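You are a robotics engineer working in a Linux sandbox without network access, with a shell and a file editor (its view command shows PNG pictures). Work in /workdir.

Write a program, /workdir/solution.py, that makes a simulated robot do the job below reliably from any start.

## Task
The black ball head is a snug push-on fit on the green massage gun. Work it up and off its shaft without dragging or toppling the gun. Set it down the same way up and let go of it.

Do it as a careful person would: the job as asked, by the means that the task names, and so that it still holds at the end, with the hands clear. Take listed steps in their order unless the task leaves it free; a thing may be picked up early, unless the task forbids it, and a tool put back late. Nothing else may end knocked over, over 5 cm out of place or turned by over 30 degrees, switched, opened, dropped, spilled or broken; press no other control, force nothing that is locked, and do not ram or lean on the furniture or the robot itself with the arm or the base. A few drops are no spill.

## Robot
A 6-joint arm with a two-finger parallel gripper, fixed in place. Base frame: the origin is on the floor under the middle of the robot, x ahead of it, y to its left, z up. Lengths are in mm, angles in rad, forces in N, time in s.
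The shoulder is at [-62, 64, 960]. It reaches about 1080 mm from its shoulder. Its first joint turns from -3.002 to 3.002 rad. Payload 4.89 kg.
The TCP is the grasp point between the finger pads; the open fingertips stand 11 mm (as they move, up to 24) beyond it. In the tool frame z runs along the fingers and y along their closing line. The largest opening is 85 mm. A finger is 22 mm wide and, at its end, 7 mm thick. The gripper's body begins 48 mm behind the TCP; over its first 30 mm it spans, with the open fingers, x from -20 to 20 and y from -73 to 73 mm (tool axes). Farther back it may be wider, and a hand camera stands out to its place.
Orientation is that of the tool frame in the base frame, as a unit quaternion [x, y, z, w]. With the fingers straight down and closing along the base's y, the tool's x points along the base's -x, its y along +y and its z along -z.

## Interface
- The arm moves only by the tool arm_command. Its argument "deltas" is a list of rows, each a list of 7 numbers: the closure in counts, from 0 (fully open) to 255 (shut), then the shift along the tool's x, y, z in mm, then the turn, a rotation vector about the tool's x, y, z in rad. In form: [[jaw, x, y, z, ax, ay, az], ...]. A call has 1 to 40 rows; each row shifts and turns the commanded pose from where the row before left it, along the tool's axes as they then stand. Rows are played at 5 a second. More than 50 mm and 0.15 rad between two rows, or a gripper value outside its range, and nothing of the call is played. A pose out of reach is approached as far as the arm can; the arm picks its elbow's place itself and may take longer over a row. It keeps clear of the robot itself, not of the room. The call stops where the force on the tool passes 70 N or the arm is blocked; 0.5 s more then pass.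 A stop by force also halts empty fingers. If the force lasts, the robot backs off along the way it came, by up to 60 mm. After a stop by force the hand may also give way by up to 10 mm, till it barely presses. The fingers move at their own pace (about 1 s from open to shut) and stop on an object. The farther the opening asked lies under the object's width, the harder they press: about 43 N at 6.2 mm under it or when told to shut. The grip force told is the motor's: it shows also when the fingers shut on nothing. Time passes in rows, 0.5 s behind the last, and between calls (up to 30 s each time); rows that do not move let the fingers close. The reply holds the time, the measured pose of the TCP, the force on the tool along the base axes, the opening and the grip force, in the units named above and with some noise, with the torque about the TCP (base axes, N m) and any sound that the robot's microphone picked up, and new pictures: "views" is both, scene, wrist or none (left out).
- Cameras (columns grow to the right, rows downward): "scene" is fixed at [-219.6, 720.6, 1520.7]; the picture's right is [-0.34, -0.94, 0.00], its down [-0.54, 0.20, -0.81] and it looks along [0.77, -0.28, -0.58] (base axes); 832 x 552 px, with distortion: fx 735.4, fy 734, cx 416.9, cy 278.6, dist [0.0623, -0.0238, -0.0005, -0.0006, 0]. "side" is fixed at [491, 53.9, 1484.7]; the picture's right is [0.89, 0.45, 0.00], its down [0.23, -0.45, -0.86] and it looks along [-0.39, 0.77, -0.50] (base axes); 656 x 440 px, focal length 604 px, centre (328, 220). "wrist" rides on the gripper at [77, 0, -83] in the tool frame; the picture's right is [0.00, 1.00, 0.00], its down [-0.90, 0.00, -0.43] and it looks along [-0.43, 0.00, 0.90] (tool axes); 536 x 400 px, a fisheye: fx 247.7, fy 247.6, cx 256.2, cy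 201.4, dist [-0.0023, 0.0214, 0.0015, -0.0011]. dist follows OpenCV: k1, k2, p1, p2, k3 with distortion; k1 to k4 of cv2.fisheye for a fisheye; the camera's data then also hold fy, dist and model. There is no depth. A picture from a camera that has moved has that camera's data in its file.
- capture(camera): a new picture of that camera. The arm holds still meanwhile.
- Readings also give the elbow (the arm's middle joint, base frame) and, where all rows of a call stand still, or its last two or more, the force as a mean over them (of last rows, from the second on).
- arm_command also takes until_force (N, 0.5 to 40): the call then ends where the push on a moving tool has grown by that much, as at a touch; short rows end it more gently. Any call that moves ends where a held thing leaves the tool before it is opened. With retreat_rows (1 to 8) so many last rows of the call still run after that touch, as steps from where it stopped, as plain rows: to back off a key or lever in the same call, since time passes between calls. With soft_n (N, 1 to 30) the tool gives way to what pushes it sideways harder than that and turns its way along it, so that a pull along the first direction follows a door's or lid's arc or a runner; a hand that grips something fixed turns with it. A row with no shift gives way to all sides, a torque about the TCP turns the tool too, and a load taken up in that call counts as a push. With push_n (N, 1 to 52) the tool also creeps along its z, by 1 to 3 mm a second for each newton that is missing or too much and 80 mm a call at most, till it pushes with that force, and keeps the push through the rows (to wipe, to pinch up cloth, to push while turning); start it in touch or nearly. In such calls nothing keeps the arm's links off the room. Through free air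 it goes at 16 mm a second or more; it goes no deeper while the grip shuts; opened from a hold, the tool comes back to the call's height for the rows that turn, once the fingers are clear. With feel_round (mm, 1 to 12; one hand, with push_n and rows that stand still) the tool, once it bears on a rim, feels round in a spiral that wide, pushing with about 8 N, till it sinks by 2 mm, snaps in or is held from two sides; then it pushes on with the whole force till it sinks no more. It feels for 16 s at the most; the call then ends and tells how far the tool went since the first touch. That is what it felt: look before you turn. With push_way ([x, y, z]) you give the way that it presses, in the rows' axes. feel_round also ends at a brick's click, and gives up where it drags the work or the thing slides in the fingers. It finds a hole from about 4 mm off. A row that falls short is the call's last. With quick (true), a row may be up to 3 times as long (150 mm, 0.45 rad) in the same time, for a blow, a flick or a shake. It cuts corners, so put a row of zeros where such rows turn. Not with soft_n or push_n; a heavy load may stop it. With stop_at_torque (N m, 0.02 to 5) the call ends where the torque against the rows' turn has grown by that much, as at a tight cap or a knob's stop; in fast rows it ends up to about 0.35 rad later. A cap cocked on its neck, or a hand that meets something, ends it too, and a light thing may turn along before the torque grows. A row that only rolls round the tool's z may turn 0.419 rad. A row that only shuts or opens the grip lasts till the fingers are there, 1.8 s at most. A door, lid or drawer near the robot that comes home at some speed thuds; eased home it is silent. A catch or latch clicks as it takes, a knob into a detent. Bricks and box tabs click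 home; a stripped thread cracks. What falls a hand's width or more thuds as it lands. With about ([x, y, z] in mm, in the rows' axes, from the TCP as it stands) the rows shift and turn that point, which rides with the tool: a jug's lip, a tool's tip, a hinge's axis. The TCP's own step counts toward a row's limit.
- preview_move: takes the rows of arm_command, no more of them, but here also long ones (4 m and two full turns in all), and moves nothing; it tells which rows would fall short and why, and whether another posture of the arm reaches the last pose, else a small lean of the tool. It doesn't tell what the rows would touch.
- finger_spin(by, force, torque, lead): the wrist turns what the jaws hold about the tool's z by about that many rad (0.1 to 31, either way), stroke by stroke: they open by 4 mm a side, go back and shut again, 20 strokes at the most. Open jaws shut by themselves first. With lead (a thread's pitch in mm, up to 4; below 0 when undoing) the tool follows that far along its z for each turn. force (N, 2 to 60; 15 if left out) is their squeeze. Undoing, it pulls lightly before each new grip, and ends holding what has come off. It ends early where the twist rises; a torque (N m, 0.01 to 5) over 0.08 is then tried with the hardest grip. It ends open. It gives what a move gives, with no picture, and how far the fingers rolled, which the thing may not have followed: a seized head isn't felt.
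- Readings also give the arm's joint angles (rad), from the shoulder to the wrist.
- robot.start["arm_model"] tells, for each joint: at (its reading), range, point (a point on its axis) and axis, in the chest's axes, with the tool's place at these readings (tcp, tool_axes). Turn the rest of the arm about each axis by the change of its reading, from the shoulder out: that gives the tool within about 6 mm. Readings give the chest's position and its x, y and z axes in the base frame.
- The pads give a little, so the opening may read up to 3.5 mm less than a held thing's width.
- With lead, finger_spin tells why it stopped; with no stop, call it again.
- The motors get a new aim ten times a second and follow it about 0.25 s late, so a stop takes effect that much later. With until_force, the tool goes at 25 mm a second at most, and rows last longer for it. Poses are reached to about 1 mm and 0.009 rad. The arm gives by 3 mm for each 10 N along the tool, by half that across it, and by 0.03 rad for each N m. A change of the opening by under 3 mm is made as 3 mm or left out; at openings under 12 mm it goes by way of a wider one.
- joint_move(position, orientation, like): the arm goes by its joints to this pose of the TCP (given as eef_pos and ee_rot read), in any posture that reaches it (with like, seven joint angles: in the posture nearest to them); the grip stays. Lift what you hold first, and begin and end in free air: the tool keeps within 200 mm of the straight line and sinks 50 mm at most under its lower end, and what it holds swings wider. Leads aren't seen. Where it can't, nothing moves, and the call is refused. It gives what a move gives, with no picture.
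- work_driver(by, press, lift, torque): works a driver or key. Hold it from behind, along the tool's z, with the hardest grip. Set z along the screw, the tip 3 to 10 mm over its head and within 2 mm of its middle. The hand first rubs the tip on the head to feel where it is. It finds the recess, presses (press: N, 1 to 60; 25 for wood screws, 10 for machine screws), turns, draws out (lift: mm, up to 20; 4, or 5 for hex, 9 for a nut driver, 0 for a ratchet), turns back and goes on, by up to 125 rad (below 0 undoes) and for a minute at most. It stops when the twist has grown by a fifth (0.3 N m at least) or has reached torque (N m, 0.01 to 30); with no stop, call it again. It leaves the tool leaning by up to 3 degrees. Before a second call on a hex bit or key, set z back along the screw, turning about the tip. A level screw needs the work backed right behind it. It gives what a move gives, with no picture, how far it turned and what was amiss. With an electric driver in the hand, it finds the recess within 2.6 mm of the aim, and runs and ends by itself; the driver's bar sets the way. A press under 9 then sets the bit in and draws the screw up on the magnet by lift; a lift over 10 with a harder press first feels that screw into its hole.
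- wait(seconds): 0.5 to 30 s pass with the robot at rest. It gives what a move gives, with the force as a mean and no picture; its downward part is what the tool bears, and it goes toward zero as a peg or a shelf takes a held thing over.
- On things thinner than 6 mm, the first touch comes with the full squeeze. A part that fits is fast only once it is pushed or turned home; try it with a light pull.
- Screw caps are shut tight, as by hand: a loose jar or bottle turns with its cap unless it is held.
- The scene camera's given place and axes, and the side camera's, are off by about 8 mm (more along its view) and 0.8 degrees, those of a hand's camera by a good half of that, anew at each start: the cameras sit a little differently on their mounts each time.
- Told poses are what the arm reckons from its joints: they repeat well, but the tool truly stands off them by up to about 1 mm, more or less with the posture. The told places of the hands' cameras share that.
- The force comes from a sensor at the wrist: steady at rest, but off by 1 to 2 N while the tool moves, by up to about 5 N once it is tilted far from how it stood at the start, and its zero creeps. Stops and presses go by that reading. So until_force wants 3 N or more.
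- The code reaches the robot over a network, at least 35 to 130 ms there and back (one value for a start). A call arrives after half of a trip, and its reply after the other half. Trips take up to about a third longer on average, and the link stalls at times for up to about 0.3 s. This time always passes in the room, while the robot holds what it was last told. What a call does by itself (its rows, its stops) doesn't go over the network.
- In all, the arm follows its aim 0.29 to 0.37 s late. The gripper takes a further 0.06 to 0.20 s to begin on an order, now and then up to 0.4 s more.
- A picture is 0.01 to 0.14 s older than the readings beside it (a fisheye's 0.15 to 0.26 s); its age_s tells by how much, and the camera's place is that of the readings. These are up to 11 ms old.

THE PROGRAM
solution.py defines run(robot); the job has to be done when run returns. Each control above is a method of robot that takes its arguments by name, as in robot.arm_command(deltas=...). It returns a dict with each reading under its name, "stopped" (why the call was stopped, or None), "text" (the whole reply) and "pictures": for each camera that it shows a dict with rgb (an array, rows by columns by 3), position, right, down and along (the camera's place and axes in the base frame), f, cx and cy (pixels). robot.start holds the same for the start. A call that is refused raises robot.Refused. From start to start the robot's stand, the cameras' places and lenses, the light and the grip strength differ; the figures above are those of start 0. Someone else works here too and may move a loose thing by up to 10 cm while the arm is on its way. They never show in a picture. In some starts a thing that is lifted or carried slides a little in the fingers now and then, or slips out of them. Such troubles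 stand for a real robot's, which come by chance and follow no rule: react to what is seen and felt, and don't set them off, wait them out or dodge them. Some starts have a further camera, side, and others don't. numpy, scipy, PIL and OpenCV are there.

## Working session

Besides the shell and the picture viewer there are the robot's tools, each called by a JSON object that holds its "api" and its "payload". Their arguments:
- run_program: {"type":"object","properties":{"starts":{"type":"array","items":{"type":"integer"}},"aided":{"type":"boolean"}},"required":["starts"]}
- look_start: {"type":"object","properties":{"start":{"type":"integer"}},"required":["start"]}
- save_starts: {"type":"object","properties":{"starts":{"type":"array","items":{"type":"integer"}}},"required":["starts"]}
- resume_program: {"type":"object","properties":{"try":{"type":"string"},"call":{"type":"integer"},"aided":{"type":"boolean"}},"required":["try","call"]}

Start 0 reads:
clock: 0.0
eef_pos: [136.5, 435.0, 1218.1]
ee_rot: [0.0, 1.0, 0.0, 0.0]
ft_force: [0.0, 0.0, 0.0]
ft_torque: [0.0, 0.0, 0.0]
gripper_width: 85.0
grip_force: 0.0
joint angles: [1.089, -0.148, 0.0, 1.515, 1.365, 1.571, 1.089]
elbow: [25.0, -52.1, 1379.9]
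chest position: [0.1, 0.0, 960.0]
chest axes: [[1.0, -0.0001, 0.0], [0.0001, 1.0, 0.0], [0.0, 0.0, 1.0]]
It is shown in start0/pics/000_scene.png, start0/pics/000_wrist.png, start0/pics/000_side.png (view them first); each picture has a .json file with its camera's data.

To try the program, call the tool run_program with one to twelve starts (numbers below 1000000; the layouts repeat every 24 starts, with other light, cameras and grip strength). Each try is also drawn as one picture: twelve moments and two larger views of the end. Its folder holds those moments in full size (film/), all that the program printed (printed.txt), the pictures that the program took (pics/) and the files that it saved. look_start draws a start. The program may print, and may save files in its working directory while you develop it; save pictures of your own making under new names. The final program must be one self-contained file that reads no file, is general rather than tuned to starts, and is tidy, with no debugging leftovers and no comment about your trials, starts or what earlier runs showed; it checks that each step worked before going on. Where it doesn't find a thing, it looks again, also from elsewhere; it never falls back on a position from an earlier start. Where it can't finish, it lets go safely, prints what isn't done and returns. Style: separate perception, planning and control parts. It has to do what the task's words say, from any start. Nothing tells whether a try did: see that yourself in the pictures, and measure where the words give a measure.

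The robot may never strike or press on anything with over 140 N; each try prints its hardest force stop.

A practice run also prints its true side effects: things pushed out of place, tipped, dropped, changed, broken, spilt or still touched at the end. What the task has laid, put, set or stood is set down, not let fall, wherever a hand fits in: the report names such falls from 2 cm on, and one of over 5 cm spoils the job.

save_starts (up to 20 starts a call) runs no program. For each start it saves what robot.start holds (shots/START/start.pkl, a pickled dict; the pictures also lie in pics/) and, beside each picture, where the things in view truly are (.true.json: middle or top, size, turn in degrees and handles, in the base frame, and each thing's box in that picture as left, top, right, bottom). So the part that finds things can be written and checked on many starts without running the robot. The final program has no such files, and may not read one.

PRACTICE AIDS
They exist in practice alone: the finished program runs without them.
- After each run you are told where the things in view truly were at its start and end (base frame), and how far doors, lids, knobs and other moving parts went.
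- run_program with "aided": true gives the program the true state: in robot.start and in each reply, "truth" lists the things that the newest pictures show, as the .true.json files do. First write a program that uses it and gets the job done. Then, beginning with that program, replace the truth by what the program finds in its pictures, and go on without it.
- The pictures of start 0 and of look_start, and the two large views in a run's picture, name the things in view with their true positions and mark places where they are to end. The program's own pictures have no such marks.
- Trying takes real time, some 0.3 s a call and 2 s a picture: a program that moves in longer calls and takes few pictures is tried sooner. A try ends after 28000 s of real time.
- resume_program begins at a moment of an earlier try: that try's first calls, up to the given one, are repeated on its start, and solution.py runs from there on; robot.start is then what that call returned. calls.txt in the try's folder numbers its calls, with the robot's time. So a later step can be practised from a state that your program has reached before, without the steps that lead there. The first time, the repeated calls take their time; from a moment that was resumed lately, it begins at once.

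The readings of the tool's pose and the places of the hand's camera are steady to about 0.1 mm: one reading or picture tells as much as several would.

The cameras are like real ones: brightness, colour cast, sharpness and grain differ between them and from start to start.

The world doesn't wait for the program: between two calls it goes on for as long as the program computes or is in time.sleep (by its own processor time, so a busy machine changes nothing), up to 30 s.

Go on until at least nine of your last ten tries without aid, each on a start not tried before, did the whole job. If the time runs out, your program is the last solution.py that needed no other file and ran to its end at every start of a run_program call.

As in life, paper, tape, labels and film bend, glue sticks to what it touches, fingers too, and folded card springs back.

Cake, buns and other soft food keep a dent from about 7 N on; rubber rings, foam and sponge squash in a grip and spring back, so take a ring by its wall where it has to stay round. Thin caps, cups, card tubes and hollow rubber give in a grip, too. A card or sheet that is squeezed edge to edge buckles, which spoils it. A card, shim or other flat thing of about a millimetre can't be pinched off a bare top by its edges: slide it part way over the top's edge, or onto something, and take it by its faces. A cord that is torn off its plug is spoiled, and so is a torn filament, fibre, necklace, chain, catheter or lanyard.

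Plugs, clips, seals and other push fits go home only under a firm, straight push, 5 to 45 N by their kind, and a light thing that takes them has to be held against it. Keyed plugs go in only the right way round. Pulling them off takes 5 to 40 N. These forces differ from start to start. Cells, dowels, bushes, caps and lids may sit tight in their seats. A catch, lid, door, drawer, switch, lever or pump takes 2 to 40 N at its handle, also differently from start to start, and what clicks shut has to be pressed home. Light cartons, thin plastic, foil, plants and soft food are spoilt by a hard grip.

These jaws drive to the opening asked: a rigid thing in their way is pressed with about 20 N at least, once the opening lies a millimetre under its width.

```bash
cd /workdir; ls -laR . | head -50; for f in start0/pics/*.json; do echo $f; cat $f; echo; done; nproc; python3 -c "import cv2, scipy, numpy; print(cv2.__version__, scipy.__version__, numpy.__version__)"; pip list 2>/dev/null | head -80
```

```text
.:
total 16
drwxr-xr-x  4 agent agent 4096 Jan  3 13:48 .
drwxr-xr-x 22 root  root  4096 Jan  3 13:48 ..
drwxr-xr-x  2 agent agent 4096 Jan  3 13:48 pics
drwxr-xr-x  3 agent agent 4096 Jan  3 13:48 start0

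./pics:
total 8
drwxr-xr-x 2 agent agent 4096 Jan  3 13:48 .
drwxr-xr-x 4 agent agent 4096 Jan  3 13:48 ..

./start0:
total 12
drwxr-xr-x 3 agent agent 4096 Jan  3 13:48 .
drwxr-xr-x 4 agent agent 4096 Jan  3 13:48 ..
drwxr-xr-x 2 agent agent 4096 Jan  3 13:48 pics

./start0/pics:
total 1344
drwxr-xr-x 2 agent agent   4096 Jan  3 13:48 .
drwxr-xr-x 3 agent agent   4096 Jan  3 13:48 ..
-rw-r--r-- 1 agent agent    277 Jan  1  1970 000_scene.json
-rw-r--r-- 1 agent agent 610690 Jan  1  1970 000_scene.png
-rw-r--r-- 1 agent agent    194 Jan  1  1970 000_side.json
-rw-r--r-- 1 agent agent 424778 Jan  1  1970 000_side.png
-rw-r--r-- 1 agent agent    268 Jan  1  1970 000_wrist.json
-rw-r--r-- 1 agent agent 311860 Jan  1  1970 000_wrist.png
start0/pics/000_scene.json
{"position": [-219.6, 720.6, 1520.7], "right": [-0.3442, -0.9389, 0.0], "down": [-0.5443, 0.1995, -0.8148], "along": [0.765, -0.2805, -0.5797], "f": 735.4, "cx": 416.9, "cy": 278.6, "fy": 734.0, "dist": [0.0623, -0.0238, -0.0005, -0.0006, 0], "model": "radial", "age_s": 0.035}
start0/pics/000_side.json
{"position": [491.0, 53.9, 1484.7], "right": [0.8937, 0.4486, 0.0], "down": [0.2263, -0.4509, -0.8634], "along": [-0.3873, 0.7716, -0.5046], "f": 604.4, "cx": 328.0, "cy": 220.0, "age_s": 0.035}
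start0/pics/000_wrist.json
{"position": [58.8, 435.1, 1301.6], "right": [0.0004, 1.0, -0.0012], "down": [0.9024, 0.0002, 0.431], "along": [0.431, -0.0014, -0.9024], "f": 247.7, "cx": 256.2, "cy": 201.4, "fy": 247.6, "dist": [-0.0023, 0.0214, 0.0015, -0.0011], "model": "fisheye", "age_s": 0.237}
2
4.12.0 1.16.1 2.3.5
```

View /workdir/start0/pics/000_scene.png

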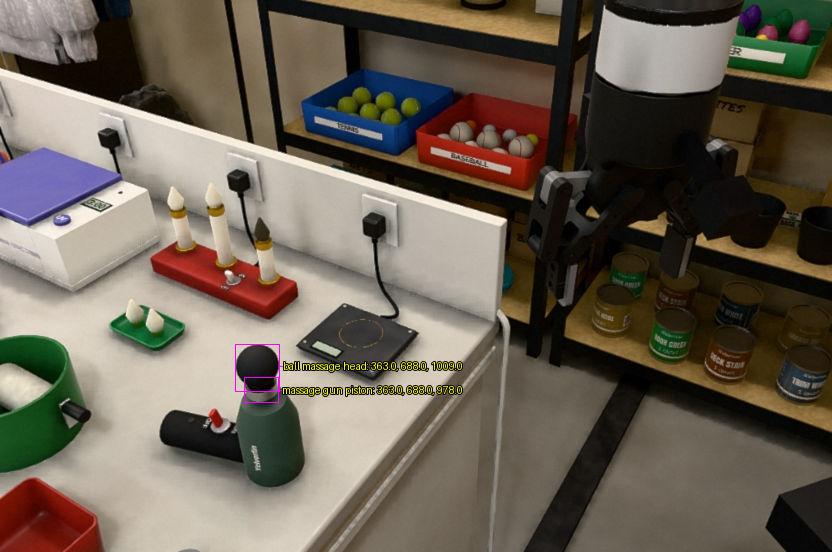

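View /workdir/start0/pics/000_wrist.png

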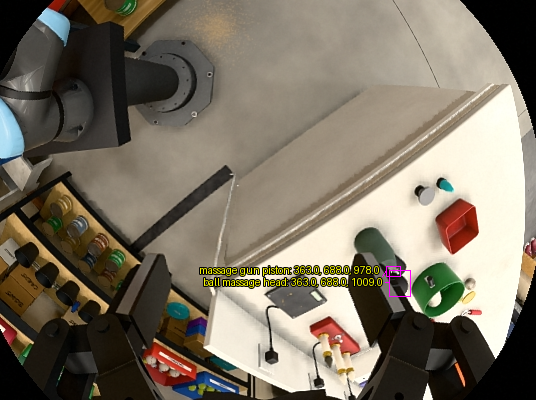

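View /workdir/start0/pics/000_side.png

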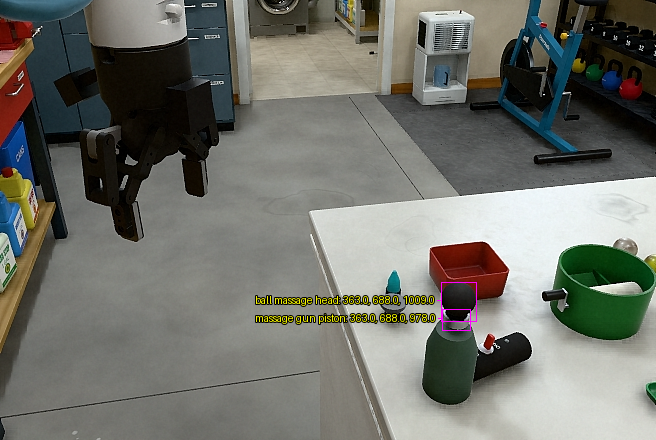

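{"api": "save_starts", "payload": {"starts": [0,1,2,3,4,5,6,7,8,9,10,11,12,13,14,15,16,17,18,19]}}

```text
shots/0: start.pkl, pics/000_scene.true.json, pics/000_wrist.true.json, pics/000_side.true.json
shots/1: start.pkl, pics/000_scene.true.json, pics/000_wrist.true.json, pics/000_side.true.json
shots/2: start.pkl, pics/000_scene.true.json, pics/000_wrist.true.json, pics/000_side.true.json
shots/3: start.pkl, pics/000_scene.true.json, pics/000_wrist.true.json, pics/000_side.true.json
shots/4: start.pkl, pics/000_scene.true.json, pics/000_wrist.true.json, pics/000_side.true.json
shots/5: start.pkl, pics/000_scene.true.json, pics/000_wrist.true.json, pics/000_side.true.json
shots/6: start.pkl, pics/000_scene.true.json, pics/000_wrist.true.json, pics/000_side.true.json
shots/7: start.pkl, pics/000_scene.true.json, pics/000_wrist.true.json, pics/000_side.true.json
shots/8: start.pkl, pics/000_scene.true.json, pics/000_wrist.true.json, pics/000_side.true.json
shots/9: start.pkl, pics/000_scene.true.json, pics/000_wrist.true.json, pics/000_side.true.json
shots/10: start.pkl, pics/000_scene.true.json, pics/000_wrist.true.json, pics/000_side.true.json
shots/11: start.pkl, pics/000_scene.true.json, pics/000_wrist.true.json, pics/000_side.true.json
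shots/12: start.pkl, pics/000_scene.true.json, pics/000_wrist.true.json, pics/000_side.true.json
shots/13: start.pkl, pics/000_scene.true.json, pics/000_wrist.true.json, pics/000_side.true.json
shots/14: start.pkl, pics/000_scene.true.json, pics/000_wrist.true.json, pics/000_side.true.json
shots/15: start.pkl, pics/000_scene.true.json, pics/000_wrist.true.json, pics/000_side.true.json
shots/16: start.pkl, pics/000_scene.true.json, pics/000_wrist.true.json, pics/000_side.true.json
shots/17: start.pkl, pics/000_scene.true.json, pics/000_wrist.true.json, pics/000_side.true.json
shots/18: start.pkl, pics/000_scene.true.json, pics/000_wrist.true.json, pics/000_side.true.json
shots/19: start.pkl, pics/000_scene.true.json, pics/000_wrist.true.json, pics/000_side.true.json
```

{"api": "save_starts", "payload": {"starts": [20,21,22,23,24,25,26,27,28,29,30,31,32,33,34,35,36,37,38,39]}}

```text
shots/20: start.pkl, pics/000_scene.true.json, pics/000_wrist.true.json, pics/000_side.true.json
shots/21: start.pkl, pics/000_scene.true.json, pics/000_wrist.true.json, pics/000_side.true.json
shots/22: start.pkl, pics/000_scene.true.json, pics/000_wrist.true.json, pics/000_side.true.json
shots/23: start.pkl, pics/000_scene.true.json, pics/000_wrist.true.json, pics/000_side.true.json
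shots/24: start.pkl, pics/000_scene.true.json, pics/000_wrist.true.json, pics/000_side.true.json
shots/25: start.pkl, pics/000_scene.true.json, pics/000_wrist.true.json, pics/000_side.true.json
shots/26: start.pkl, pics/000_scene.true.json, pics/000_wrist.true.json, pics/000_side.true.json
shots/27: start.pkl, pics/000_scene.true.json, pics/000_wrist.true.json, pics/000_side.true.json
shots/28: start.pkl, pics/000_scene.true.json, pics/000_wrist.true.json, pics/000_side.true.json
shots/29: start.pkl, pics/000_scene.true.json, pics/000_wrist.true.json, pics/000_side.true.json
shots/30: start.pkl, pics/000_scene.true.json, pics/000_wrist.true.json, pics/000_side.true.json
shots/31: start.pkl, pics/000_scene.true.json, pics/000_wrist.true.json, pics/000_side.true.json
shots/32: start.pkl, pics/000_scene.true.json, pics/000_wrist.true.json, pics/000_side.true.json
shots/33: start.pkl, pics/000_scene.true.json, pics/000_wrist.true.json, pics/000_side.true.json
shots/34: start.pkl, pics/000_scene.true.json, pics/000_wrist.true.json, pics/000_side.true.json
shots/35: start.pkl, pics/000_scene.true.json, pics/000_wrist.true.json, pics/000_side.true.json
shots/36: start.pkl, pics/000_scene.true.json, pics/000_wrist.true.json, pics/000_side.true.json
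shots/37: start.pkl, pics/000_scene.true.json, pics/000_wrist.true.json, pics/000_side.true.json
shots/38: start.pkl, pics/000_scene.true.json, pics/000_wrist.true.json, pics/000_side.true.json
shots/39: start.pkl, pics/000_scene.true.json, pics/000_wrist.true.json, pics/000_side.true.json
```

```bash
cd /workdir; ls shots/0 shots/0/pics; cat shots/0/pics/*.true.json; python3 -c "
import pickle
d=pickle.load(open('shots/0/start.pkl','rb'))
for k,v in d.items():
    if k=='pictures':
        for c,p in v.items(): print(c,{a:(b if a!='rgb' else b.shape) for a,b in p.items()})
    else: print(k,v)
"; python3 -m pip list 2>/dev/null; python3 -c "import torch" ; python3 -c "import sklearn"; python3 -c "import mujoco"; which gcc g++ cc; free -g
```

```text
shots/0:
pics
start.pkl

shots/0/pics:
000_scene.json
000_scene.png
000_scene.true.json
000_side.json
000_side.png
000_side.true.json
000_wrist.json
000_wrist.png
000_wrist.true.json
{"time_s": 0.0, "things": [{"name": "massage gun piston", "centre": [363.0, 688.0, 978.0], "moves": "slides", "axis": [0.0, 0.0, 1.0], "now": -0.0, "shut_open": [0.0, 8.0], "box": [244, 377, 278, 402]}, {"name": "ball massage head", "centre": [363.0, 688.0, 1009.0], "size": [44.0, 44.0, 54.0], "yaw": -52.0, "tilt": 0, "foot_top_z": [982.0, 1036.0], "box": [235, 344, 279, 391]}]}{"time_s": 0.0, "things": [{"name": "massage gun piston", "centre": [363.0, 688.0, 978.0], "moves": "slides", "axis": [0.0, 0.0, 1.0], "now": -0.0, "shut_open": [0.0, 8.0], "box": [442, 309, 470, 330]}, {"name": "ball massage head", "centre": [363.0, 688.0, 1009.0], "size": [44.0, 44.0, 54.0], "yaw": -52.0, "tilt": 0, "foot_top_z": [982.0, 1036.0], "box": [441, 282, 476, 321]}]}{"time_s": 0.0, "things": [{"name": "massage gun piston", "centre": [363.0, 688.0, 978.0], "moves":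 "slides", "axis": [0.0, 0.0, 1.0], "now": -0.0, "shut_open": [0.0, 8.0], "box": [386, 266, 400, 276]}, {"name": "ball massage head", "centre": [363.0, 688.0, 1009.0], "size": [44.0, 44.0, 54.0], "yaw": -52.0, "tilt": 0, "foot_top_z": [982.0, 1036.0], "box": [389, 270, 410, 296]}]}stopped None
text clock: 0.0
eef_pos: [136.5, 435.0, 1218.1]
ee_rot: [0.0, 1.0, 0.0, 0.0]
ft_force: [0.0, 0.0, 0.0]
ft_torque: [0.0, 0.0, 0.0]
gripper_width: 85.0
grip_force: 0.0
joint angles: [1.089, -0.148, 0.0, 1.515, 1.365, 1.571, 1.089]
elbow: [25.0, -52.1, 1379.9]
chest position: [0.1, 0.0, 960.0]
chest axes: [[1.0, -0.0001, 0.0], [0.0001, 1.0, 0.0], [0.0, 0.0, 1.0]]
clock 0.0
eef_pos [136.5, 435.0, 1218.1]
ee_rot [0.0, 1.0, 0.0, 0.0]
ft_force [0.0, 0.0, 0.0]
ft_torque [0.0, 0.0, 0.0]
gripper_width 85.0
grip_force 0.0
joint angles [1.089, -0.148, 0.0, 1.515, 1.365, 1.571, 1.089]
elbow [25.0, -52.1, 1379.9]
chest position [0.1, 0.0, 960.0]
chest axes [[1.0, -0.0001, 0.0], [0.0001, 1.0, 0.0], [0.0, 0.0, 1.0]]
scene {'position': array([-219.6,  720.6, 1520.7]), 'right': array([-0.3442, -0.9389,  0.    ]), 'down': array([-0.5443,  0.1995, -0.8148]), 'along': array([ 0.765 , -0.2805, -0.5797]), 'f': 735.4, 'cx': 416.9, 'cy': 278.6, 'fy': 734.0, 'dist': array([ 0.0623, -0.0238, -0.0005, -0.0006,  0.    ]), 'model': 'radial', 'age_s': 0.035, 'rgb': (552, 832, 3)}
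wrist {'position': array([  58.8,  435.1, 1301.6]), 'right': array([ 4.0e-04,  1.0e+00, -1.2e-03]), 'down': array([9.024e-01, 2.000e-04, 4.310e-01]), 'along': array([ 0.431 , -0.0014, -0.9024]), 'f': 247.7, 'cx': 256.2, 'cy': 201.4, 'fy': 247.6, 'dist': array([-0.0023,  0.0214,  0.0015, -0.0011]), 'model': 'fisheye', 'age_s': 0.237, 'rgb': (400, 536, 3)}
side {'position': array([ 491. ,   53.9, 1484.7]), 'right': array([0.8937, 0.4486, 0.    ]), 'down': array([ 0.2263, -0.4509, -0.8634]), 'along': array([-0.3873,  0.7716, -0.5046]), 'f': 604.4, 'cx': 328.0, 'cy': 220.0, 'age_s': 0.035, 'rgb': (440, 656, 3)}
arm_model {'at': [1.08891, -0.14835, 0.0, 1.51407, 1.36555, 1.5708, 1.08909], 'range': [[-2.96706, 2.96706], [-1.65806, 1.95477], [0.0, 0.0], [0.03491, 2.86234], [-1.15192, 4.76475], [-2.96706, 2.96706], [-3.05433, 3.05433]], 'point': [[60.0, 0.0, 0.0], [-62.3, 64.0, 0.0], [-62.3, 64.0, 0.0], [24.7, -52.4, 420.3], [202.5, 287.6, 500.2], [90.0, 346.5, 500.2], [136.3, 435.1, 400.2]], 'axis': [[0.0, 0.0, 1.0], [-0.8861, 0.4634, 0.0], [0.0, 0.0, 0.0], [-0.8861, 0.4634, 0.0], [0.8861, -0.4634, 0.0], [-0.4634, -0.8861, 0.0001], [0.0, -0.0001, -1.0]], 'slides': [False, False, False, False, False, False, False], 'tcp': [136.3, 435.1, 258.1], 'tool_axes': [[-1.0, 0.0002, 0.0], [0.0002, 1.0, -0.0001], [0.0, -0.0001, -1.0]]}
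               total        used        free      shared  buff/cache   available
Mem:               3           0           3           0           0           3
Swap:              0           0           0Traceback (most recent call last):
  File "<string>", line 1, in <module>
    import torch
ModuleNotFoundError: No module named 'torch'
Traceback (most recent call last):
  File "<string>", line 1, in <module>
    import sklearn
ModuleNotFoundError: No module named 'sklearn'
which: no gcc in (/usr/local/sbin:/usr/local/bin:/usr/sbin:/usr/bin:/sbin:/bin)
which: no g++ in (/usr/local/sbin:/usr/local/bin:/usr/sbin:/usr/bin:/sbin:/bin)
which: no cc in (/usr/local/sbin:/usr/local/bin:/usr/sbin:/usr/bin:/sbin:/bin)
```

```bash
cd /workdir; python3 -c "
import pickle,json
for s in range(40):
    d=pickle.load(open(f'shots/{s}/start.pkl','rb'))
    t=json.load(open(f'shots/{s}/pics/000_scene.true.json'))
    print(s,list(d['pictures']),d['eef_pos'],d['ee_rot'],d['pictures']['scene']['position'], d['pictures']['scene']['rgb'].shape, json.dumps(t)[:600])
"
```

```text
0 ['scene', 'wrist', 'side'] [136.5, 435.0, 1218.1] [0.0, 1.0, 0.0, 0.0] [-219.6  720.6 1520.7] (552, 832, 3) {"time_s": 0.0, "things": [{"name": "massage gun piston", "centre": [363.0, 688.0, 978.0], "moves": "slides", "axis": [0.0, 0.0, 1.0], "now": -0.0, "shut_open": [0.0, 8.0], "box": [244, 377, 278, 402]}, {"name": "ball massage head", "centre": [363.0, 688.0, 1009.0], "size": [44.0, 44.0, 54.0], "yaw": -52.0, "tilt": 0, "foot_top_z": [982.0, 1036.0], "box": [235, 344, 279, 391]}]}
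1 ['scene', 'wrist', 'side'] [-122.2, 458.2, 1183.5] [0.0, 1.0, 0.0, 0.0] [-313.2  976.9 1559.1] (552, 832, 3) {"time_s": 0.0, "things": [{"name": "massage gun piston", "centre": [277.0, 797.0, 978.0], "moves": "slides", "axis": [0.0, 0.0, 1.0], "now": -0.0, "shut_open": [0.0, 8.0], "box": [153, 384, 189, 411]}]}
2 ['scene', 'wrist', 'side'] [-167.1, 443.2, 1185.1] [0.0, 1.0, 0.0, 0.0] [ 326.6   93.2 1558.2] (552, 832, 3) {"time_s": 0.0, "things": [{"name": "massage gun piston", "centre": [255.0, 752.0, 978.0], "moves": "slides", "axis": [0.0, 0.0, 1.0], "now": -0.0, "shut_open": [0.0, 8.0], "box": [638, 369, 672, 393]}]}
3 ['scene', 'wrist', 'side'] [338.4, 317.7, 1162.4] [0.0, 1.0, 0.0, -0.001] [ 826.5  296.1 1444.1] (552, 832, 3) {"time_s": 0.0, "things": [{"name": "massage gun piston", "centre": [182.0, 738.0, 978.0], "moves": "slides", "axis": [0.0, 0.0, 1.0], "now": -0.0, "shut_open": [0.0, 8.0], "box": [581, 376, 610, 400]}, {"name": "massage gun charger plug", "centre": [504.0, 595.0, 975.0], "size": [28.0, 30.0, 26.0], "yaw": -129.0, "tilt": 90, "foot_top_z": [960.0, 990.0]}, {"name": "massage gun charger cord", "centre": [473.0, 587.0, 887.0], "corners": [[503.0, 596.0, 949.0], [421.0, 597.0, 872.0], [426.0, 577.0, 867.0], [503.0, 595.0, 920.0]], "top_z": 949.0}, {"name": "massage gun charger", "centre": [378.0,
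4 ['scene', 'wrist', 'side'] [496.6, 260.2, 1160.4] [0.0, 1.0, 0.0, 0.0] [-170.1  437.1 1529.1] (552, 832, 3) {"time_s": 0.0, "things": [{"name": "massage gun piston", "centre": [379.0, 705.0, 978.0], "moves": "slides", "axis": [0.0, 0.0, 1.0], "now": -0.0, "shut_open": [0.0, 8.0], "box": [204, 366, 239, 392]}]}
5 ['scene', 'wrist', 'side'] [72.3, 560.7, 1137.9] [0.0, 1.0, 0.0, 0.0] [ 448.3 1173.7 1313.2] (552, 832, 3) {"time_s": 0.0, "things": [{"name": "massage gun piston", "centre": [310.0, 728.0, 978.0], "moves": "slides", "axis": [0.0, 0.0, 1.0], "now": -0.0, "shut_open": [0.0, 8.0], "box": [314, 435, 360, 472]}, {"name": "flat massage head", "centre": [151.0, 692.0, 877.0], "size": [42.0, 42.0, 34.0], "yaw": 2.0, "tilt": 0, "foot_top_z": [860.0, 894.0], "box": [471, 452, 519, 506]}, {"name": "bullet massage head", "centre": [90.0, 710.0, 884.0], "size": [26.0, 26.0, 48.0], "yaw": 2.0, "tilt": 0, "foot_top_z": [860.0, 908.0], "box": [545, 446, 575, 500]}, {"name": "ball massage head", "centre": [310.0, 
6 ['scene', 'wrist', 'side'] [-184.6, 436.9, 1228.3] [0.0, 1.0, -0.001, 0.0] [-409.4  908.9 1526.4] (552, 832, 3) {"time_s": 0.0, "things": [{"name": "massage gun piston", "centre": [283.0, 700.0, 978.0], "moves": "slides", "axis": [0.0, 0.0, 1.0], "now": -0.0, "shut_open": [0.0, 8.0], "box": [157, 379, 190, 404]}]}
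7 ['scene', 'wrist', 'side'] [170.3, 483.8, 1199.2] [0.0, 1.0, 0.0, 0.0] [ 690.1  481.9 1497.6] (552, 832, 3) {"time_s": 0.0, "things": [{"name": "massage gun piston", "centre": [252.0, 751.0, 978.0], "moves": "slides", "axis": [0.0, 0.0, 1.0], "now": -0.0, "shut_open": [0.0, 8.0], "box": [535, 394, 570, 421]}, {"name": "ball massage head", "centre": [252.0, 751.0, 1009.0], "size": [44.0, 44.0, 54.0], "yaw": -48.0, "tilt": 0, "foot_top_z": [982.0, 1036.0], "box": [533, 359, 579, 410]}, {"name": "massage gun", "centre": [279.0, 793.0, 915.0], "size": [68.0, 169.0, 110.0], "yaw": 147.0, "tilt": 0, "foot_top_z": [860.0, 970.0], "box": [508, 402, 679, 524]}, {"name": "massage gun charger", "centre": [428.
8 ['scene', 'wrist', 'side'] [3.3, 474.2, 1172.7] [0.0, 1.0, 0.0, 0.0] [ 197.7 1132.9 1523.5] (552, 832, 3) {"time_s": 0.0, "things": [{"name": "massage gun piston", "centre": [462.0, 631.0, 978.0], "moves": "slides", "axis": [0.0, 0.0, 1.0], "now": -0.0, "shut_open": [0.0, 8.0], "box": [187, 409, 224, 437]}, {"name": "bullet massage head", "centre": [242.0, 646.0, 884.0], "size": [26.0, 26.0, 48.0], "yaw": -7.0, "tilt": 0, "foot_top_z": [860.0, 908.0], "box": [412, 494, 436, 536]}, {"name": "flat massage head", "centre": [299.0, 620.0, 877.0], "size": [42.0, 42.0, 34.0], "yaw": -7.0, "tilt": 0, "foot_top_z": [860.0, 894.0], "box": [353, 465, 393, 511]}]}
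9 ['scene', 'wrist', 'side'] [-43.1, 492.7, 1189.7] [0.001, 1.0, 0.0, 0.0] [ 736.6  289.1 1454.8] (552, 832, 3) {"time_s": 0.0, "things": [{"name": "massage gun piston", "centre": [365.0, 689.0, 978.0], "moves": "slides", "axis": [0.0, 0.0, 1.0], "now": -0.0, "shut_open": [0.0, 8.0], "box": [559, 409, 597, 438]}]}
10 ['scene', 'wrist', 'side'] [-238.7, 429.7, 1175.5] [-0.001, 1.0, 0.0, 0.0] [-570.7  673.2 1563.7] (552, 832, 3) {"time_s": 0.0, "things": [{"name": "massage gun piston", "centre": [171.0, 801.0, 978.0], "moves": "slides", "axis": [0.0, 0.0, 1.0], "now": -0.0, "shut_open": [0.0, 8.0], "box": [187, 322, 217, 344]}]}
11 ['scene', 'wrist', 'side'] [-21.2, 474.0, 1217.5] [0.0, 1.0, 0.0, 0.0] [ 603.4  300.5 1488.2] (552, 832, 3) {"time_s": 0.0, "things": [{"name": "massage gun piston", "centre": [213.0, 784.0, 978.0], "moves": "slides", "axis": [0.0, 0.0, 1.0], "now": -0.0, "shut_open": [0.0, 8.0], "box": [587, 371, 622, 397]}, {"name": "ball massage head", "centre": [213.0, 784.0, 1009.0], "size": [44.0, 44.0, 54.0], "yaw": -42.0, "tilt": 0, "foot_top_z": [982.0, 1036.0], "box": [587, 338, 632, 386]}]}
12 ['scene', 'wrist', 'side'] [183.1, 531.7, 1178.8] [0.0, 1.0, 0.0, 0.0] [-256.7  894.8 1468.4] (552, 832, 3) {"time_s": 0.0, "things": [{"name": "massage gun piston", "centre": [209.0, 768.0, 978.0], "moves": "slides", "axis": [0.0, 0.0, 1.0], "now": -0.0, "shut_open": [0.0, 8.0], "box": [274, 400, 314, 430]}, {"name": "ball massage head", "centre": [209.0, 768.0, 1009.0], "size": [44.0, 44.0, 54.0], "yaw": -39.0, "tilt": 0, "foot_top_z": [982.0, 1036.0], "box": [264, 360, 316, 417]}, {"name": "massage gun", "centre": [229.0, 814.0, 915.0], "size": [68.0, 169.0, 110.0], "yaw": 156.0, "tilt": 0, "foot_top_z": [860.0, 970.0], "box": [154, 410, 341, 530]}, {"name":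 "massage gun power switch", "centre": 
13 ['scene', 'wrist', 'side'] [228.8, 515.4, 1164.2] [0.0, 1.0, 0.0, 0.0] [ 502.7  154.6 1496.2] (552, 832, 3) {"time_s": 0.0, "things": [{"name": "massage gun piston", "centre": [373.0, 714.0, 978.0], "moves": "slides", "axis": [0.0, 0.0, 1.0], "now": -0.0, "shut_open": [0.0, 8.0], "box": [510, 396, 544, 420]}, {"name": "ball massage head", "centre": [373.0, 714.0, 1009.0], "size": [44.0, 44.0, 54.0], "yaw": -2.0, "tilt": 0, "foot_top_z": [982.0, 1036.0], "box": [508, 360, 552, 410]}, {"name": "flat massage head", "centre": [212.0, 688.0, 877.0], "size": [42.0, 42.0, 34.0], "yaw": -2.0, "tilt": 0, "foot_top_z": [860.0, 894.0], "box": [360, 426, 397, 468]}, {"name": "bullet massage head", "centre": [15
14 ['scene', 'wrist', 'side'] [154.0, 498.8, 1199.3] [0.001, 1.0, 0.0, 0.0] [ 475.4 1174.4 1221.6] (552, 832, 3) {"time_s": 0.0, "things": [{"name": "massage gun piston", "centre": [301.0, 725.0, 978.0], "moves": "slides", "axis": [0.0, 0.0, 1.0], "now": -0.0, "shut_open": [0.0, 8.0], "box": [382, 436, 428, 474]}, {"name": "ball massage head", "centre": [301.0, 725.0, 1009.0], "size": [44.0, 44.0, 54.0], "yaw": -50.0, "tilt": 0, "foot_top_z": [982.0, 1036.0], "box": [375, 380, 436, 450]}, {"name": "massage gun", "centre": [330.0, 767.0, 915.0], "size": [68.0, 169.0, 110.0], "yaw": 145.0, "tilt": 0, "foot_top_z": [860.0, 970.0], "box": [359, 463, 453, 559]}, {"name": "massage gun power switch", "centre": 
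15 ['scene', 'wrist', 'side'] [85.6, 508.7, 1140.9] [0.0, 1.0, -0.001, 0.0] [ 690.6  704.5 1449.7] (552, 832, 3) {"time_s": 0.0, "things": [{"name": "massage gun piston", "centre": [206.0, 762.0, 978.0], "moves": "slides", "axis": [0.0, 0.0, 1.0], "now": -0.0, "shut_open": [0.0, 8.0], "box": [513, 390, 553, 420]}, {"name": "ball massage head", "centre": [206.0, 762.0, 1009.0], "size": [44.0, 44.0, 54.0], "yaw": -39.0, "tilt": 0, "foot_top_z": [982.0, 1036.0], "box": [510, 350, 562, 407]}, {"name": "massage gun", "centre": [227.0, 808.0, 915.0], "size": [68.0, 169.0, 110.0], "yaw": 156.0, "tilt": 0, "foot_top_z": [860.0, 970.0], "box": [485, 401, 671, 560]}, {"name": "massage gun power switch", "centre": 
16 ['scene', 'wrist', 'side'] [404.4, 267.8, 1187.8] [0.0, 1.0, 0.0, 0.0] [ 808.3  245.2 1588.6] (552, 832, 3) {"time_s": 0.0, "things": [{"name": "massage gun piston", "centre": [209.0, 796.0, 978.0], "moves": "slides", "axis": [0.0, 0.0, 1.0], "now": -0.0, "shut_open": [0.0, 8.0], "box": [582, 305, 609, 325]}, {"name": "massage gun charger plug", "centre": [517.0, 626.0, 975.0], "size": [28.0, 30.0, 26.0], "yaw": -134.0, "tilt": 90, "foot_top_z": [960.0, 990.0], "box": [637, 528, 666, 537]}]}
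17 ['scene', 'wrist', 'side'] [180.9, 477.0, 1202.0] [0.0, 1.0, 0.0, 0.0] [ 466.7  185.7 1516. ] (552, 832, 3) {"time_s": 0.0, "things": [{"name": "massage gun piston", "centre": [280.0, 753.0, 978.0], "moves": "slides", "axis": [0.0, 0.0, 1.0], "now": -0.0, "shut_open": [0.0, 8.0], "box": [513, 375, 545, 399]}, {"name": "ball massage head", "centre": [280.0, 753.0, 1009.0], "size": [44.0, 44.0, 54.0], "yaw": -47.0, "tilt": 0, "foot_top_z": [982.0, 1036.0], "box": [510, 341, 553, 389]}, {"name": "massage gun", "centre": [307.0, 796.0, 915.0], "size": [68.0, 169.0, 110.0], "yaw": 148.0, "tilt": 0, "foot_top_z": [860.0, 970.0], "box": [489, 385, 624, 488]}]}
18 ['scene', 'wrist', 'side'] [216.5, 442.8, 1180.8] [0.0, 1.0, 0.002, 0.0] [ 693.4  505.6 1517.5] (552, 832, 3) {"time_s": 0.0, "things": [{"name": "massage gun piston", "centre": [168.0, 780.0, 978.0], "moves": "slides", "axis": [0.0, 0.0, 1.0], "now": -0.0, "shut_open": [0.0, 8.0], "box": [557, 385, 592, 409]}, {"name": "massage gun charger plug", "centre": [481.0, 617.0, 975.0], "size": [28.0, 30.0, 26.0], "yaw": -132.0, "tilt": 90, "foot_top_z": [960.0, 990.0]}, {"name": "ball massage head", "centre": [168.0, 780.0, 1009.0], "size": [44.0, 44.0, 54.0], "yaw": -42.0, "tilt": 0, "foot_top_z": [982.0, 1036.0], "box": [556, 351, 600, 399]}, {"name": "massage gun charger", "centre": [358.0, 661.0, 868.0]
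19 ['scene', 'wrist', 'side'] [-67.7, 469.4, 1204.5] [0.0, 1.0, -0.001, -0.001] [-404.2  873.7 1472.7] (552, 832, 3) {"time_s": 0.0, "things": [{"name": "massage gun piston", "centre": [189.0, 778.0, 978.0], "moves": "slides", "axis": [0.0, 0.0, 1.0], "now": -0.0, "shut_open": [0.0, 8.0], "box": [197, 392, 233, 420]}, {"name": "ball massage head", "centre": [189.0, 778.0, 1009.0], "size": [44.0, 44.0, 54.0], "yaw": -39.0, "tilt": 0, "foot_top_z": [982.0, 1036.0], "box": [187, 357, 234, 408]}]}
20 ['scene', 'wrist', 'side'] [207.6, 426.4, 1194.9] [0.0, 1.0, 0.0, 0.0] [ 647.9  356.3 1547.2] (552, 832, 3) {"time_s": 0.0, "things": [{"name": "massage gun piston", "centre": [243.0, 760.0, 978.0], "moves": "slides", "axis": [0.0, 0.0, 1.0], "now": -0.0, "shut_open": [0.0, 8.0], "box": [553, 373, 587, 399]}, {"name": "ball massage head", "centre": [243.0, 760.0, 1009.0], "size": [44.0, 44.0, 54.0], "yaw": -47.0, "tilt": 0, "foot_top_z": [982.0, 1036.0], "box": [552, 342, 596, 388]}, {"name": "massage gun charger plug", "centre": [541.0, 571.0, 975.0], "size": [28.0, 30.0, 26.0], "yaw": -137.0, "tilt": 90, "foot_top_z": [960.0, 990.0]}, {"name": "massage gun charger", "centre": [422.0, 626.0, 868.0]
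21 ['scene', 'wrist', 'side'] [280.1, 353.6, 1217.1] [0.0, 1.0, 0.0, 0.0] [-244.7 1183.5 1685.3] (552, 832, 3) {"time_s": 0.0, "things": [{"name": "massage gun piston", "centre": [284.0, 718.0, 978.0], "moves": "slides", "axis": [0.0, 0.0, 1.0], "now": -0.0, "shut_open": [0.0, 8.0], "box": [329, 405, 355, 424]}, {"name": "ball massage head", "centre": [284.0, 718.0, 1009.0], "size": [44.0, 44.0, 54.0], "yaw": -48.0, "tilt": 0, "foot_top_z": [982.0, 1036.0], "box": [324, 377, 358, 415]}, {"name": "massage gun charger plug", "centre": [578.0, 524.0, 975.0], "size": [28.0, 30.0, 26.0], "yaw": -138.0, "tilt": 90, "foot_top_z": [960.0, 990.0], "box": [292, 262, 311, 288]}]}
22 ['scene', 'wrist', 'side'] [165.2, 535.5, 1162.7] [0.0, 1.0, 0.0, 0.0] [  -4.9  986.1 1482.8] (552, 832, 3) {"time_s": 0.0, "things": [{"name": "massage gun piston", "centre": [464.0, 631.0, 978.0], "moves": "slides", "axis": [0.0, 0.0, 1.0], "now": -0.0, "shut_open": [0.0, 8.0], "box": [249, 378, 285, 404]}, {"name": "bullet massage head", "centre": [244.0, 645.0, 884.0], "size": [26.0, 26.0, 48.0], "yaw": -6.0, "tilt": 0, "foot_top_z": [860.0, 908.0]}, {"name": "flat massage head", "centre": [302.0, 619.0, 877.0], "size": [42.0, 42.0, 34.0], "yaw": -6.0, "tilt": 0, "foot_top_z": [860.0, 894.0], "box": [378, 502, 421, 553]}, {"name": "ball massage head", "centre": [464.0, 631.0, 1009.0], "size": [4
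23 ['scene', 'wrist', 'side'] [131.6, 499.8, 1123.8] [0.0, 1.0, 0.0, 0.0] [ 615.2  171.8 1246.9] (552, 832, 3) {"time_s": 0.0, "things": [{"name": "massage gun piston", "centre": [245.0, 757.0, 978.0], "moves": "slides", "axis": [0.0, 0.0, 1.0], "now": -0.0, "shut_open": [0.0, 8.0], "box": [551, 403, 587, 432]}, {"name": "ball massage head", "centre": [245.0, 757.0, 1009.0], "size": [44.0, 44.0, 54.0], "yaw": -43.0, "tilt": 0, "foot_top_z": [982.0, 1036.0], "box": [546, 361, 593, 413]}, {"name": "massage gun", "centre": [269.0, 801.0, 915.0], "size": [68.0, 169.0, 110.0], "yaw": 152.0, "tilt": 0, "foot_top_z": [860.0, 970.0], "box": [529, 424, 694, 553]}, {"name": "massage gun power switch", "centre": 
24 ['scene', 'wrist', 'side'] [383.9, 455.4, 1147.3] [0.0, 1.0, 0.0, 0.0] [-297.   488.9 1201. ] (552, 832, 3) {"time_s": 0.0, "things": [{"name": "massage gun piston", "centre": [363.0, 688.0, 978.0], "moves": "slides", "axis": [0.0, 0.0, 1.0], "now": -0.0, "shut_open": [0.0, 8.0], "box": [260, 401, 297, 429]}, {"name": "ball massage head", "centre": [363.0, 688.0, 1009.0], "size": [44.0, 44.0, 54.0], "yaw": -52.0, "tilt": 0, "foot_top_z": [982.0, 1036.0], "box": [253, 357, 301, 409]}, {"name": "massage gun charger plug", "centre": [644.0, 475.0, 975.0], "size": [28.0, 30.0, 26.0], "yaw": -142.0, "tilt": 90, "foot_top_z": [960.0, 990.0], "box": [488, 341, 514, 376]}, {"name": "massage gun charger", "c
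25 ['scene', 'wrist', 'side'] [346.5, 404.5, 1191.5] [0.0, 1.0, 0.0, 0.0] [-254.1  560.8 1490.1] (552, 832, 3) {"time_s": 0.0, "things": [{"name": "massage gun piston", "centre": [277.0, 797.0, 978.0], "moves": "slides", "axis": [0.0, 0.0, 1.0], "now": -0.0, "shut_open": [0.0, 8.0], "box": [198, 383, 235, 410]}, {"name": "massage gun charger plug", "centre": [571.0, 604.0, 975.0], "size": [28.0, 30.0, 26.0], "yaw": -138.0, "tilt": 90, "foot_top_z": [960.0, 990.0], "box": [417, 245, 442, 279]}, {"name": "massage gun charger cord", "centre": [540.0, 600.0, 887.0], "corners": [[571.0, 604.0, 949.0], [490.0, 619.0, 872.0], [492.0, 598.0, 867.0], [571.0, 604.0, 920.0]], "top_z": 949.0, "box": [411, 278, 436
26 ['scene', 'wrist', 'side'] [419.5, 203.2, 1131.2] [0.0, 1.0, 0.001, 0.001] [ 862.8  298.3 1555.6] (552, 832, 3) {"time_s": 0.0, "things": [{"name": "massage gun piston", "centre": [255.0, 752.0, 978.0], "moves": "slides", "axis": [0.0, 0.0, 1.0], "now": -0.0, "shut_open": [0.0, 8.0], "box": [621, 326, 650, 349]}]}
27 ['scene', 'wrist', 'side'] [-277.5, 468.9, 1148.6] [0.0, 1.0, 0.0, 0.0] [ 611.5  415.8 1467.7] (552, 832, 3) {"time_s": 0.0, "things": [{"name": "massage gun piston", "centre": [182.0, 738.0, 978.0], "moves": "slides", "axis": [0.0, 0.0, 1.0], "now": -0.0, "shut_open": [0.0, 8.0], "box": [561, 412, 599, 442]}]}
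28 ['scene', 'wrist', 'side'] [-23.8, 495.8, 1133.2] [0.0, 1.0, 0.0, 0.0] [-228.   985.8 1533.4] (552, 832, 3) {"time_s": 0.0, "things": [{"name": "massage gun piston", "centre": [379.0, 705.0, 978.0], "moves": "slides", "axis": [0.0, 0.0, 1.0], "now": -0.0, "shut_open": [0.0, 8.0], "box": [196, 356, 229, 381]}, {"name": "bullet massage head", "centre": [159.0, 705.0, 884.0], "size": [26.0, 26.0, 48.0], "yaw": -2.0, "tilt": 0, "foot_top_z": [860.0, 908.0], "box": [334, 528, 360, 559]}, {"name": "flat massage head", "centre": [218.0, 682.0, 877.0], "size": [42.0, 42.0, 34.0], "yaw": -2.0, "tilt": 0, "foot_top_z": [860.0, 894.0], "box": [306, 477, 346, 524]}]}
29 ['scene', 'wrist', 'side'] [128.2, 545.4, 1134.9] [0.0, 1.0, 0.0, 0.0] [ 774.8  555.6 1416.8] (552, 832, 3) {"time_s": 0.0, "things": [{"name": "massage gun piston", "centre": [309.0, 728.0, 978.0], "moves": "slides", "axis": [0.0, 0.0, 1.0], "now": -0.0, "shut_open": [0.0, 8.0], "box": [511, 412, 553, 442]}, {"name": "ball massage head", "centre": [309.0, 728.0, 1009.0], "size": [44.0, 44.0, 54.0], "yaw": 2.0, "tilt": 0, "foot_top_z": [982.0, 1036.0], "box": [508, 370, 562, 429]}, {"name": "flat massage head", "centre": [151.0, 692.0, 877.0], "size": [42.0, 42.0, 34.0], "yaw": 2.0, "tilt": 0, "foot_top_z": [860.0, 894.0], "box": [435, 379, 473, 422]}, {"name": "bullet massage head", "centre": [90.0
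30 ['scene', 'wrist', 'side'] [-153.5, 448.6, 1173.6] [0.0, 1.0, 0.0, 0.0] [-338.8  936.  1513.5] (552, 832, 3) {"time_s": 0.0, "things": [{"name": "massage gun piston", "centre": [283.0, 700.0, 978.0], "moves": "slides", "axis": [0.0, 0.0, 1.0], "now": -0.0, "shut_open": [0.0, 8.0], "box": [154, 367, 190, 393]}]}
31 ['scene', 'wrist', 'side'] [230.3, 511.1, 1168.4] [0.0, 1.0, 0.0, 0.0] [-274.   440.1 1448.2] (552, 832, 3) {"time_s": 0.0, "things": [{"name": "massage gun piston", "centre": [252.0, 751.0, 978.0], "moves": "slides", "axis": [0.0, 0.0, 1.0], "now": -0.0, "shut_open": [0.0, 8.0], "box": [269, 390, 304, 417]}, {"name": "ball massage head", "centre": [252.0, 751.0, 1009.0], "size": [44.0, 44.0, 54.0], "yaw": -48.0, "tilt": 0, "foot_top_z": [982.0, 1036.0], "box": [262, 353, 307, 404]}, {"name": "massage gun charger", "centre": [428.0, 613.0, 868.0], "size": [130.0, 110.0, 16.0], "yaw": -138.0, "tilt": 0, "foot_top_z": [860.0, 876.0], "box": [400, 372, 528, 459]}, {"name": "massage gun charger plug", "
32 ['scene', 'wrist', 'side'] [389.5, 353.4, 1222.0] [0.0, 1.0, 0.0, 0.0] [ 939.2  609.7 1413.7] (552, 832, 3) {"time_s": 0.0, "things": [{"name": "massage gun piston", "centre": [462.0, 631.0, 978.0], "moves": "slides", "axis": [0.0, 0.0, 1.0], "now": -0.0, "shut_open": [0.0, 8.0], "box": [537, 411, 579, 443]}, {"name": "ball massage head", "centre": [462.0, 631.0, 1009.0], "size": [44.0, 44.0, 54.0], "yaw": -7.0, "tilt": 0, "foot_top_z": [982.0, 1036.0], "box": [534, 368, 588, 429]}, {"name": "flat massage head", "centre": [299.0, 620.0, 877.0], "size": [42.0, 42.0, 34.0], "yaw": -7.0, "tilt": 0, "foot_top_z": [860.0, 894.0], "box": [524, 372, 545, 416]}, {"name": "massage gun", "centre": [454.0, 681
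33 ['scene', 'wrist', 'side'] [305.7, 362.8, 1210.3] [0.0, 1.0, 0.0, 0.001] [ 838.8  446.3 1514.3] (552, 832, 3) {"time_s": 0.0, "things": [{"name": "massage gun piston", "centre": [365.0, 689.0, 978.0], "moves": "slides", "axis": [0.0, 0.0, 1.0], "now": -0.0, "shut_open": [0.0, 8.0], "box": [560, 382, 596, 409]}, {"name": "ball massage head", "centre": [365.0, 689.0, 1009.0], "size": [44.0, 44.0, 54.0], "yaw": -52.0, "tilt": 0, "foot_top_z": [982.0, 1036.0], "box": [558, 347, 605, 398]}, {"name": "massage gun charger plug", "centre": [645.0, 476.0, 975.0], "size": [28.0, 30.0, 26.0], "yaw": -142.0, "tilt": 90, "foot_top_z": [960.0, 990.0]}, {"name": "massage gun charger", "centre": [532.0, 540.0, 868.0]
34 ['scene', 'wrist', 'side'] [-125.7, 444.2, 1132.9] [0.001, 1.0, -0.001, -0.001] [-424.1  516.5 1622.6] (552, 832, 3) {"time_s": 0.0, "things": [{"name": "massage gun piston", "centre": [171.0, 801.0, 978.0], "moves": "slides", "axis": [0.0, 0.0, 1.0], "now": -0.0, "shut_open": [0.0, 8.0], "box": [264, 266, 294, 287]}]}
35 ['scene', 'wrist', 'side'] [186.1, 432.7, 1229.7] [0.001, 1.0, 0.0, 0.0] [ 788.5  785.3 1347.6] (552, 832, 3) {"time_s": 0.0, "things": [{"name": "massage gun piston", "centre": [213.0, 784.0, 978.0], "moves": "slides", "axis": [0.0, 0.0, 1.0], "now": -0.0, "shut_open": [0.0, 8.0], "box": [558, 418, 598, 450]}, {"name": "ball massage head", "centre": [213.0, 784.0, 1009.0], "size": [44.0, 44.0, 54.0], "yaw": -42.0, "tilt": 0, "foot_top_z": [982.0, 1036.0], "box": [555, 377, 607, 434]}]}
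36 ['scene', 'wrist', 'side'] [-194.7, 432.3, 1207.0] [0.0, 1.0, 0.0, 0.0] [ 408.6   41.1 1465.9] (552, 832, 3) {"time_s": 0.0, "things": [{"name": "massage gun piston", "centre": [208.0, 768.0, 978.0], "moves": "slides", "axis": [0.0, 0.0, 1.0], "now": -0.0, "shut_open": [0.0, 8.0], "box": [635, 381, 667, 406]}]}
37 ['scene', 'wrist', 'side'] [297.7, 415.3, 1199.8] [0.0, 1.0, 0.0, 0.0] [ 871.7  532.  1434.2] (552, 832, 3) {"time_s": 0.0, "things": [{"name": "massage gun piston", "centre": [373.0, 714.0, 978.0], "moves": "slides", "axis": [0.0, 0.0, 1.0], "now": -0.0, "shut_open": [0.0, 8.0], "box": [556, 409, 595, 439]}, {"name": "ball massage head", "centre": [373.0, 714.0, 1009.0], "size": [44.0, 44.0, 54.0], "yaw": -2.0, "tilt": 0, "foot_top_z": [982.0, 1036.0], "box": [553, 369, 605, 426]}, {"name": "flat massage head", "centre": [212.0, 688.0, 877.0], "size": [42.0, 42.0, 34.0], "yaw": -2.0, "tilt": 0, "foot_top_z": [860.0, 894.0], "box": [488, 374, 525, 415]}, {"name": "massage gun", "centre": [361.0, 763
38 ['scene', 'wrist', 'side'] [62.0, 470.2, 1179.7] [-0.001, 1.0, 0.0, 0.0] [-281.4  895.9 1424.4] (552, 832, 3) {"time_s": 0.0, "things": [{"name": "massage gun piston", "centre": [301.0, 726.0, 978.0], "moves": "slides", "axis": [0.0, 0.0, 1.0], "now": -0.0, "shut_open": [0.0, 8.0], "box": [209, 408, 247, 437]}, {"name": "ball massage head", "centre": [301.0, 726.0, 1009.0], "size": [44.0, 44.0, 54.0], "yaw": -50.0, "tilt": 0, "foot_top_z": [982.0, 1036.0], "box": [200, 370, 249, 423]}]}
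39 ['scene', 'wrist', 'side'] [4.1, 458.8, 1124.9] [0.0, 1.0, -0.001, 0.0] [-398.7  792.  1462.9] (552, 832, 3) {"time_s": 0.0, "things": [{"name": "massage gun piston", "centre": [206.0, 762.0, 978.0], "moves": "slides", "axis": [0.0, 0.0, 1.0], "now": -0.0, "shut_open": [0.0, 8.0], "box": [213, 391, 249, 418]}, {"name": "ball massage head", "centre": [206.0, 762.0, 1009.0], "size": [44.0, 44.0, 54.0], "yaw": -39.0, "tilt": 0, "foot_top_z": [982.0, 1036.0], "box": [204, 356, 250, 406]}, {"name": "massage gun", "centre": [227.0, 808.0, 915.0], "size": [68.0, 169.0, 110.0], "yaw": 156.0, "tilt": 0, "foot_top_z": [860.0, 970.0], "box": [111, 403, 276, 514]}]}
```

```bash
cd /workdir; mkdir -p dev; cat > dev/sheet.py <<'E'
import pickle,sys,cv2,numpy as np
def sheet(imgs,cols,out,scale=1.0):
    imgs=[cv2.resize(i,None,fx=scale,fy=scale,interpolation=cv2.INTER_AREA if scale<1 else cv2.INTER_CUBIC) for i in imgs]
    h=max(i.shape[0] for i in imgs);w=max(i.shape[1] for i in imgs)
    rows=(len(imgs)+cols-1)//cols
    S=np.zeros((rows*h,cols*w,3),np.uint8)
    for k,i in enumerate(imgs):
        S[(k//cols)*h:(k//cols)*h+i.shape[0],(k%cols)*w:(k%cols)*w+i.shape[1]]=i
    cv2.imwrite(out,S[...,::-1])
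if __name__=='__main__':
    cam=sys.argv[1];a,b=int(sys.argv[2]),int(sys.argv[3])
    ims=[]
    for s in range(a,b):
        d=pickle.load(open(f'shots/{s}/start.pkl','rb'))
        im=d['pictures'][cam]['rgb'].copy()
        cv2.putText(im,str(s),(10,40),0,1.3,(255,255,0),3)
        ims.append(im)
    sheet(ims,int(sys.argv[4]),sys.argv[6],float(sys.argv[5]))
E
python3 dev/sheet.py scene 0 12 3 0.75 dev/a.png; python3 dev/sheet.py scene 12 24 3 0.75 dev/b.png
python3 -c "
import json,glob
names={}
for s in range(40):
  for f in glob.glob(f'shots/{s}/pics/*.true.json'):
    for t in json.load(open(f))['things']:
        names.setdefault(t['name'],[]).append((s,t))
for n,l in names.items(): print(n,len(l),l[0])
"
```

```text
massage gun piston 120 (0, {'name': 'massage gun piston', 'centre': [363.0, 688.0, 978.0], 'moves': 'slides', 'axis': [0.0, 0.0, 1.0], 'now': -0.0, 'shut_open': [0.0, 8.0], 'box': [386, 266, 400, 276]})
ball massage head 75 (0, {'name': 'ball massage head', 'centre': [363.0, 688.0, 1009.0], 'size': [44.0, 44.0, 54.0], 'yaw': -52.0, 'tilt': 0, 'foot_top_z': [982.0, 1036.0], 'box': [389, 270, 410, 296]})
massage gun charger plug 33 (3, {'name': 'massage gun charger plug', 'centre': [504.0, 595.0, 975.0], 'size': [28.0, 30.0, 26.0], 'yaw': -129.0, 'tilt': 90, 'foot_top_z': [960.0, 990.0], 'box': [408, 246, 433, 273]})
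massage gun charger cord 18 (3, {'name': 'massage gun charger cord', 'centre': [473.0, 587.0, 887.0], 'corners': [[503.0, 596.0, 949.0], [421.0, 597.0, 872.0], [426.0, 577.0, 867.0], [503.0, 595.0, 920.0]], 'top_z': 949.0, 'box': [387, 188, 415, 252]})
massage gun charger 33 (3, {'name': 'massage gun charger', 'centre': [378.0, 631.0, 868.0], 'size': [130.0, 110.0, 16.0], 'yaw': -129.0, 'tilt': 0, 'foot_top_z': [860.0, 876.0], 'box': [383, 119, 456, 209]})
flat massage head 33 (5, {'name': 'flat massage head', 'centre': [151.0, 692.0, 877.0], 'size': [42.0, 42.0, 34.0], 'yaw': 2.0, 'tilt': 0, 'foot_top_z': [860.0, 894.0], 'box': [330, 187, 355, 214]})
bullet massage head 18 (5, {'name': 'bullet massage head', 'centre': [90.0, 710.0, 884.0], 'size': [26.0, 26.0, 48.0], 'yaw': 2.0, 'tilt': 0, 'foot_top_z': [860.0, 908.0], 'box': [343, 150, 365, 171]})
massage gun 45 (5, {'name': 'massage gun', 'centre': [295.0, 776.0, 915.0], 'size': [68.0, 169.0, 110.0], 'yaw': -163.0, 'tilt': 0, 'foot_top_z': [860.0, 970.0], 'box': [323, 244, 411, 316]})
dead battery tub 12 (5, {'name': 'dead battery tub', 'centre': [85.0, 839.0, 887.0], 'size': [110.0, 100.0, 55.0], 'yaw': -88.0, 'tilt': 0, 'foot_top_z': [860.0, 915.0], 'box': [388, 129, 465, 199]})
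massage gun power switch 33 (5, {'name': 'massage gun power switch', 'centre': [290.0, 791.0, 917.0], 'handles': [[289.0, 793.0, 924.0]], 'moves': 'turns', 'axis': [0.96, 0.3, 0.0], 'pivot': [291.0, 787.0, 905.0], 'now': -0.0, 'shut_open': [0.0, 36.0]})
blackened candle bulb 6 (24, {'name': 'blackened candle bulb', 'centre': [682.0, 630.0, 978.0], 'size': [24.0, 24.0, 45.0], 'yaw': -52.0, 'tilt': 0, 'foot_top_z': [955.0, 1000.0], 'box': [343, 317, 359, 339]})
right candle 3 (24, {'name': 'right candle', 'centre': [682.0, 630.0, 925.0], 'moves': 'turns', 'axis': [0.62, -0.79, 0.0], 'pivot': [682.0, 630.0, 890.0], 'now': -0.0, 'shut_open': [-6.0, 6.0], 'box': [330, 287, 359, 326]})
```

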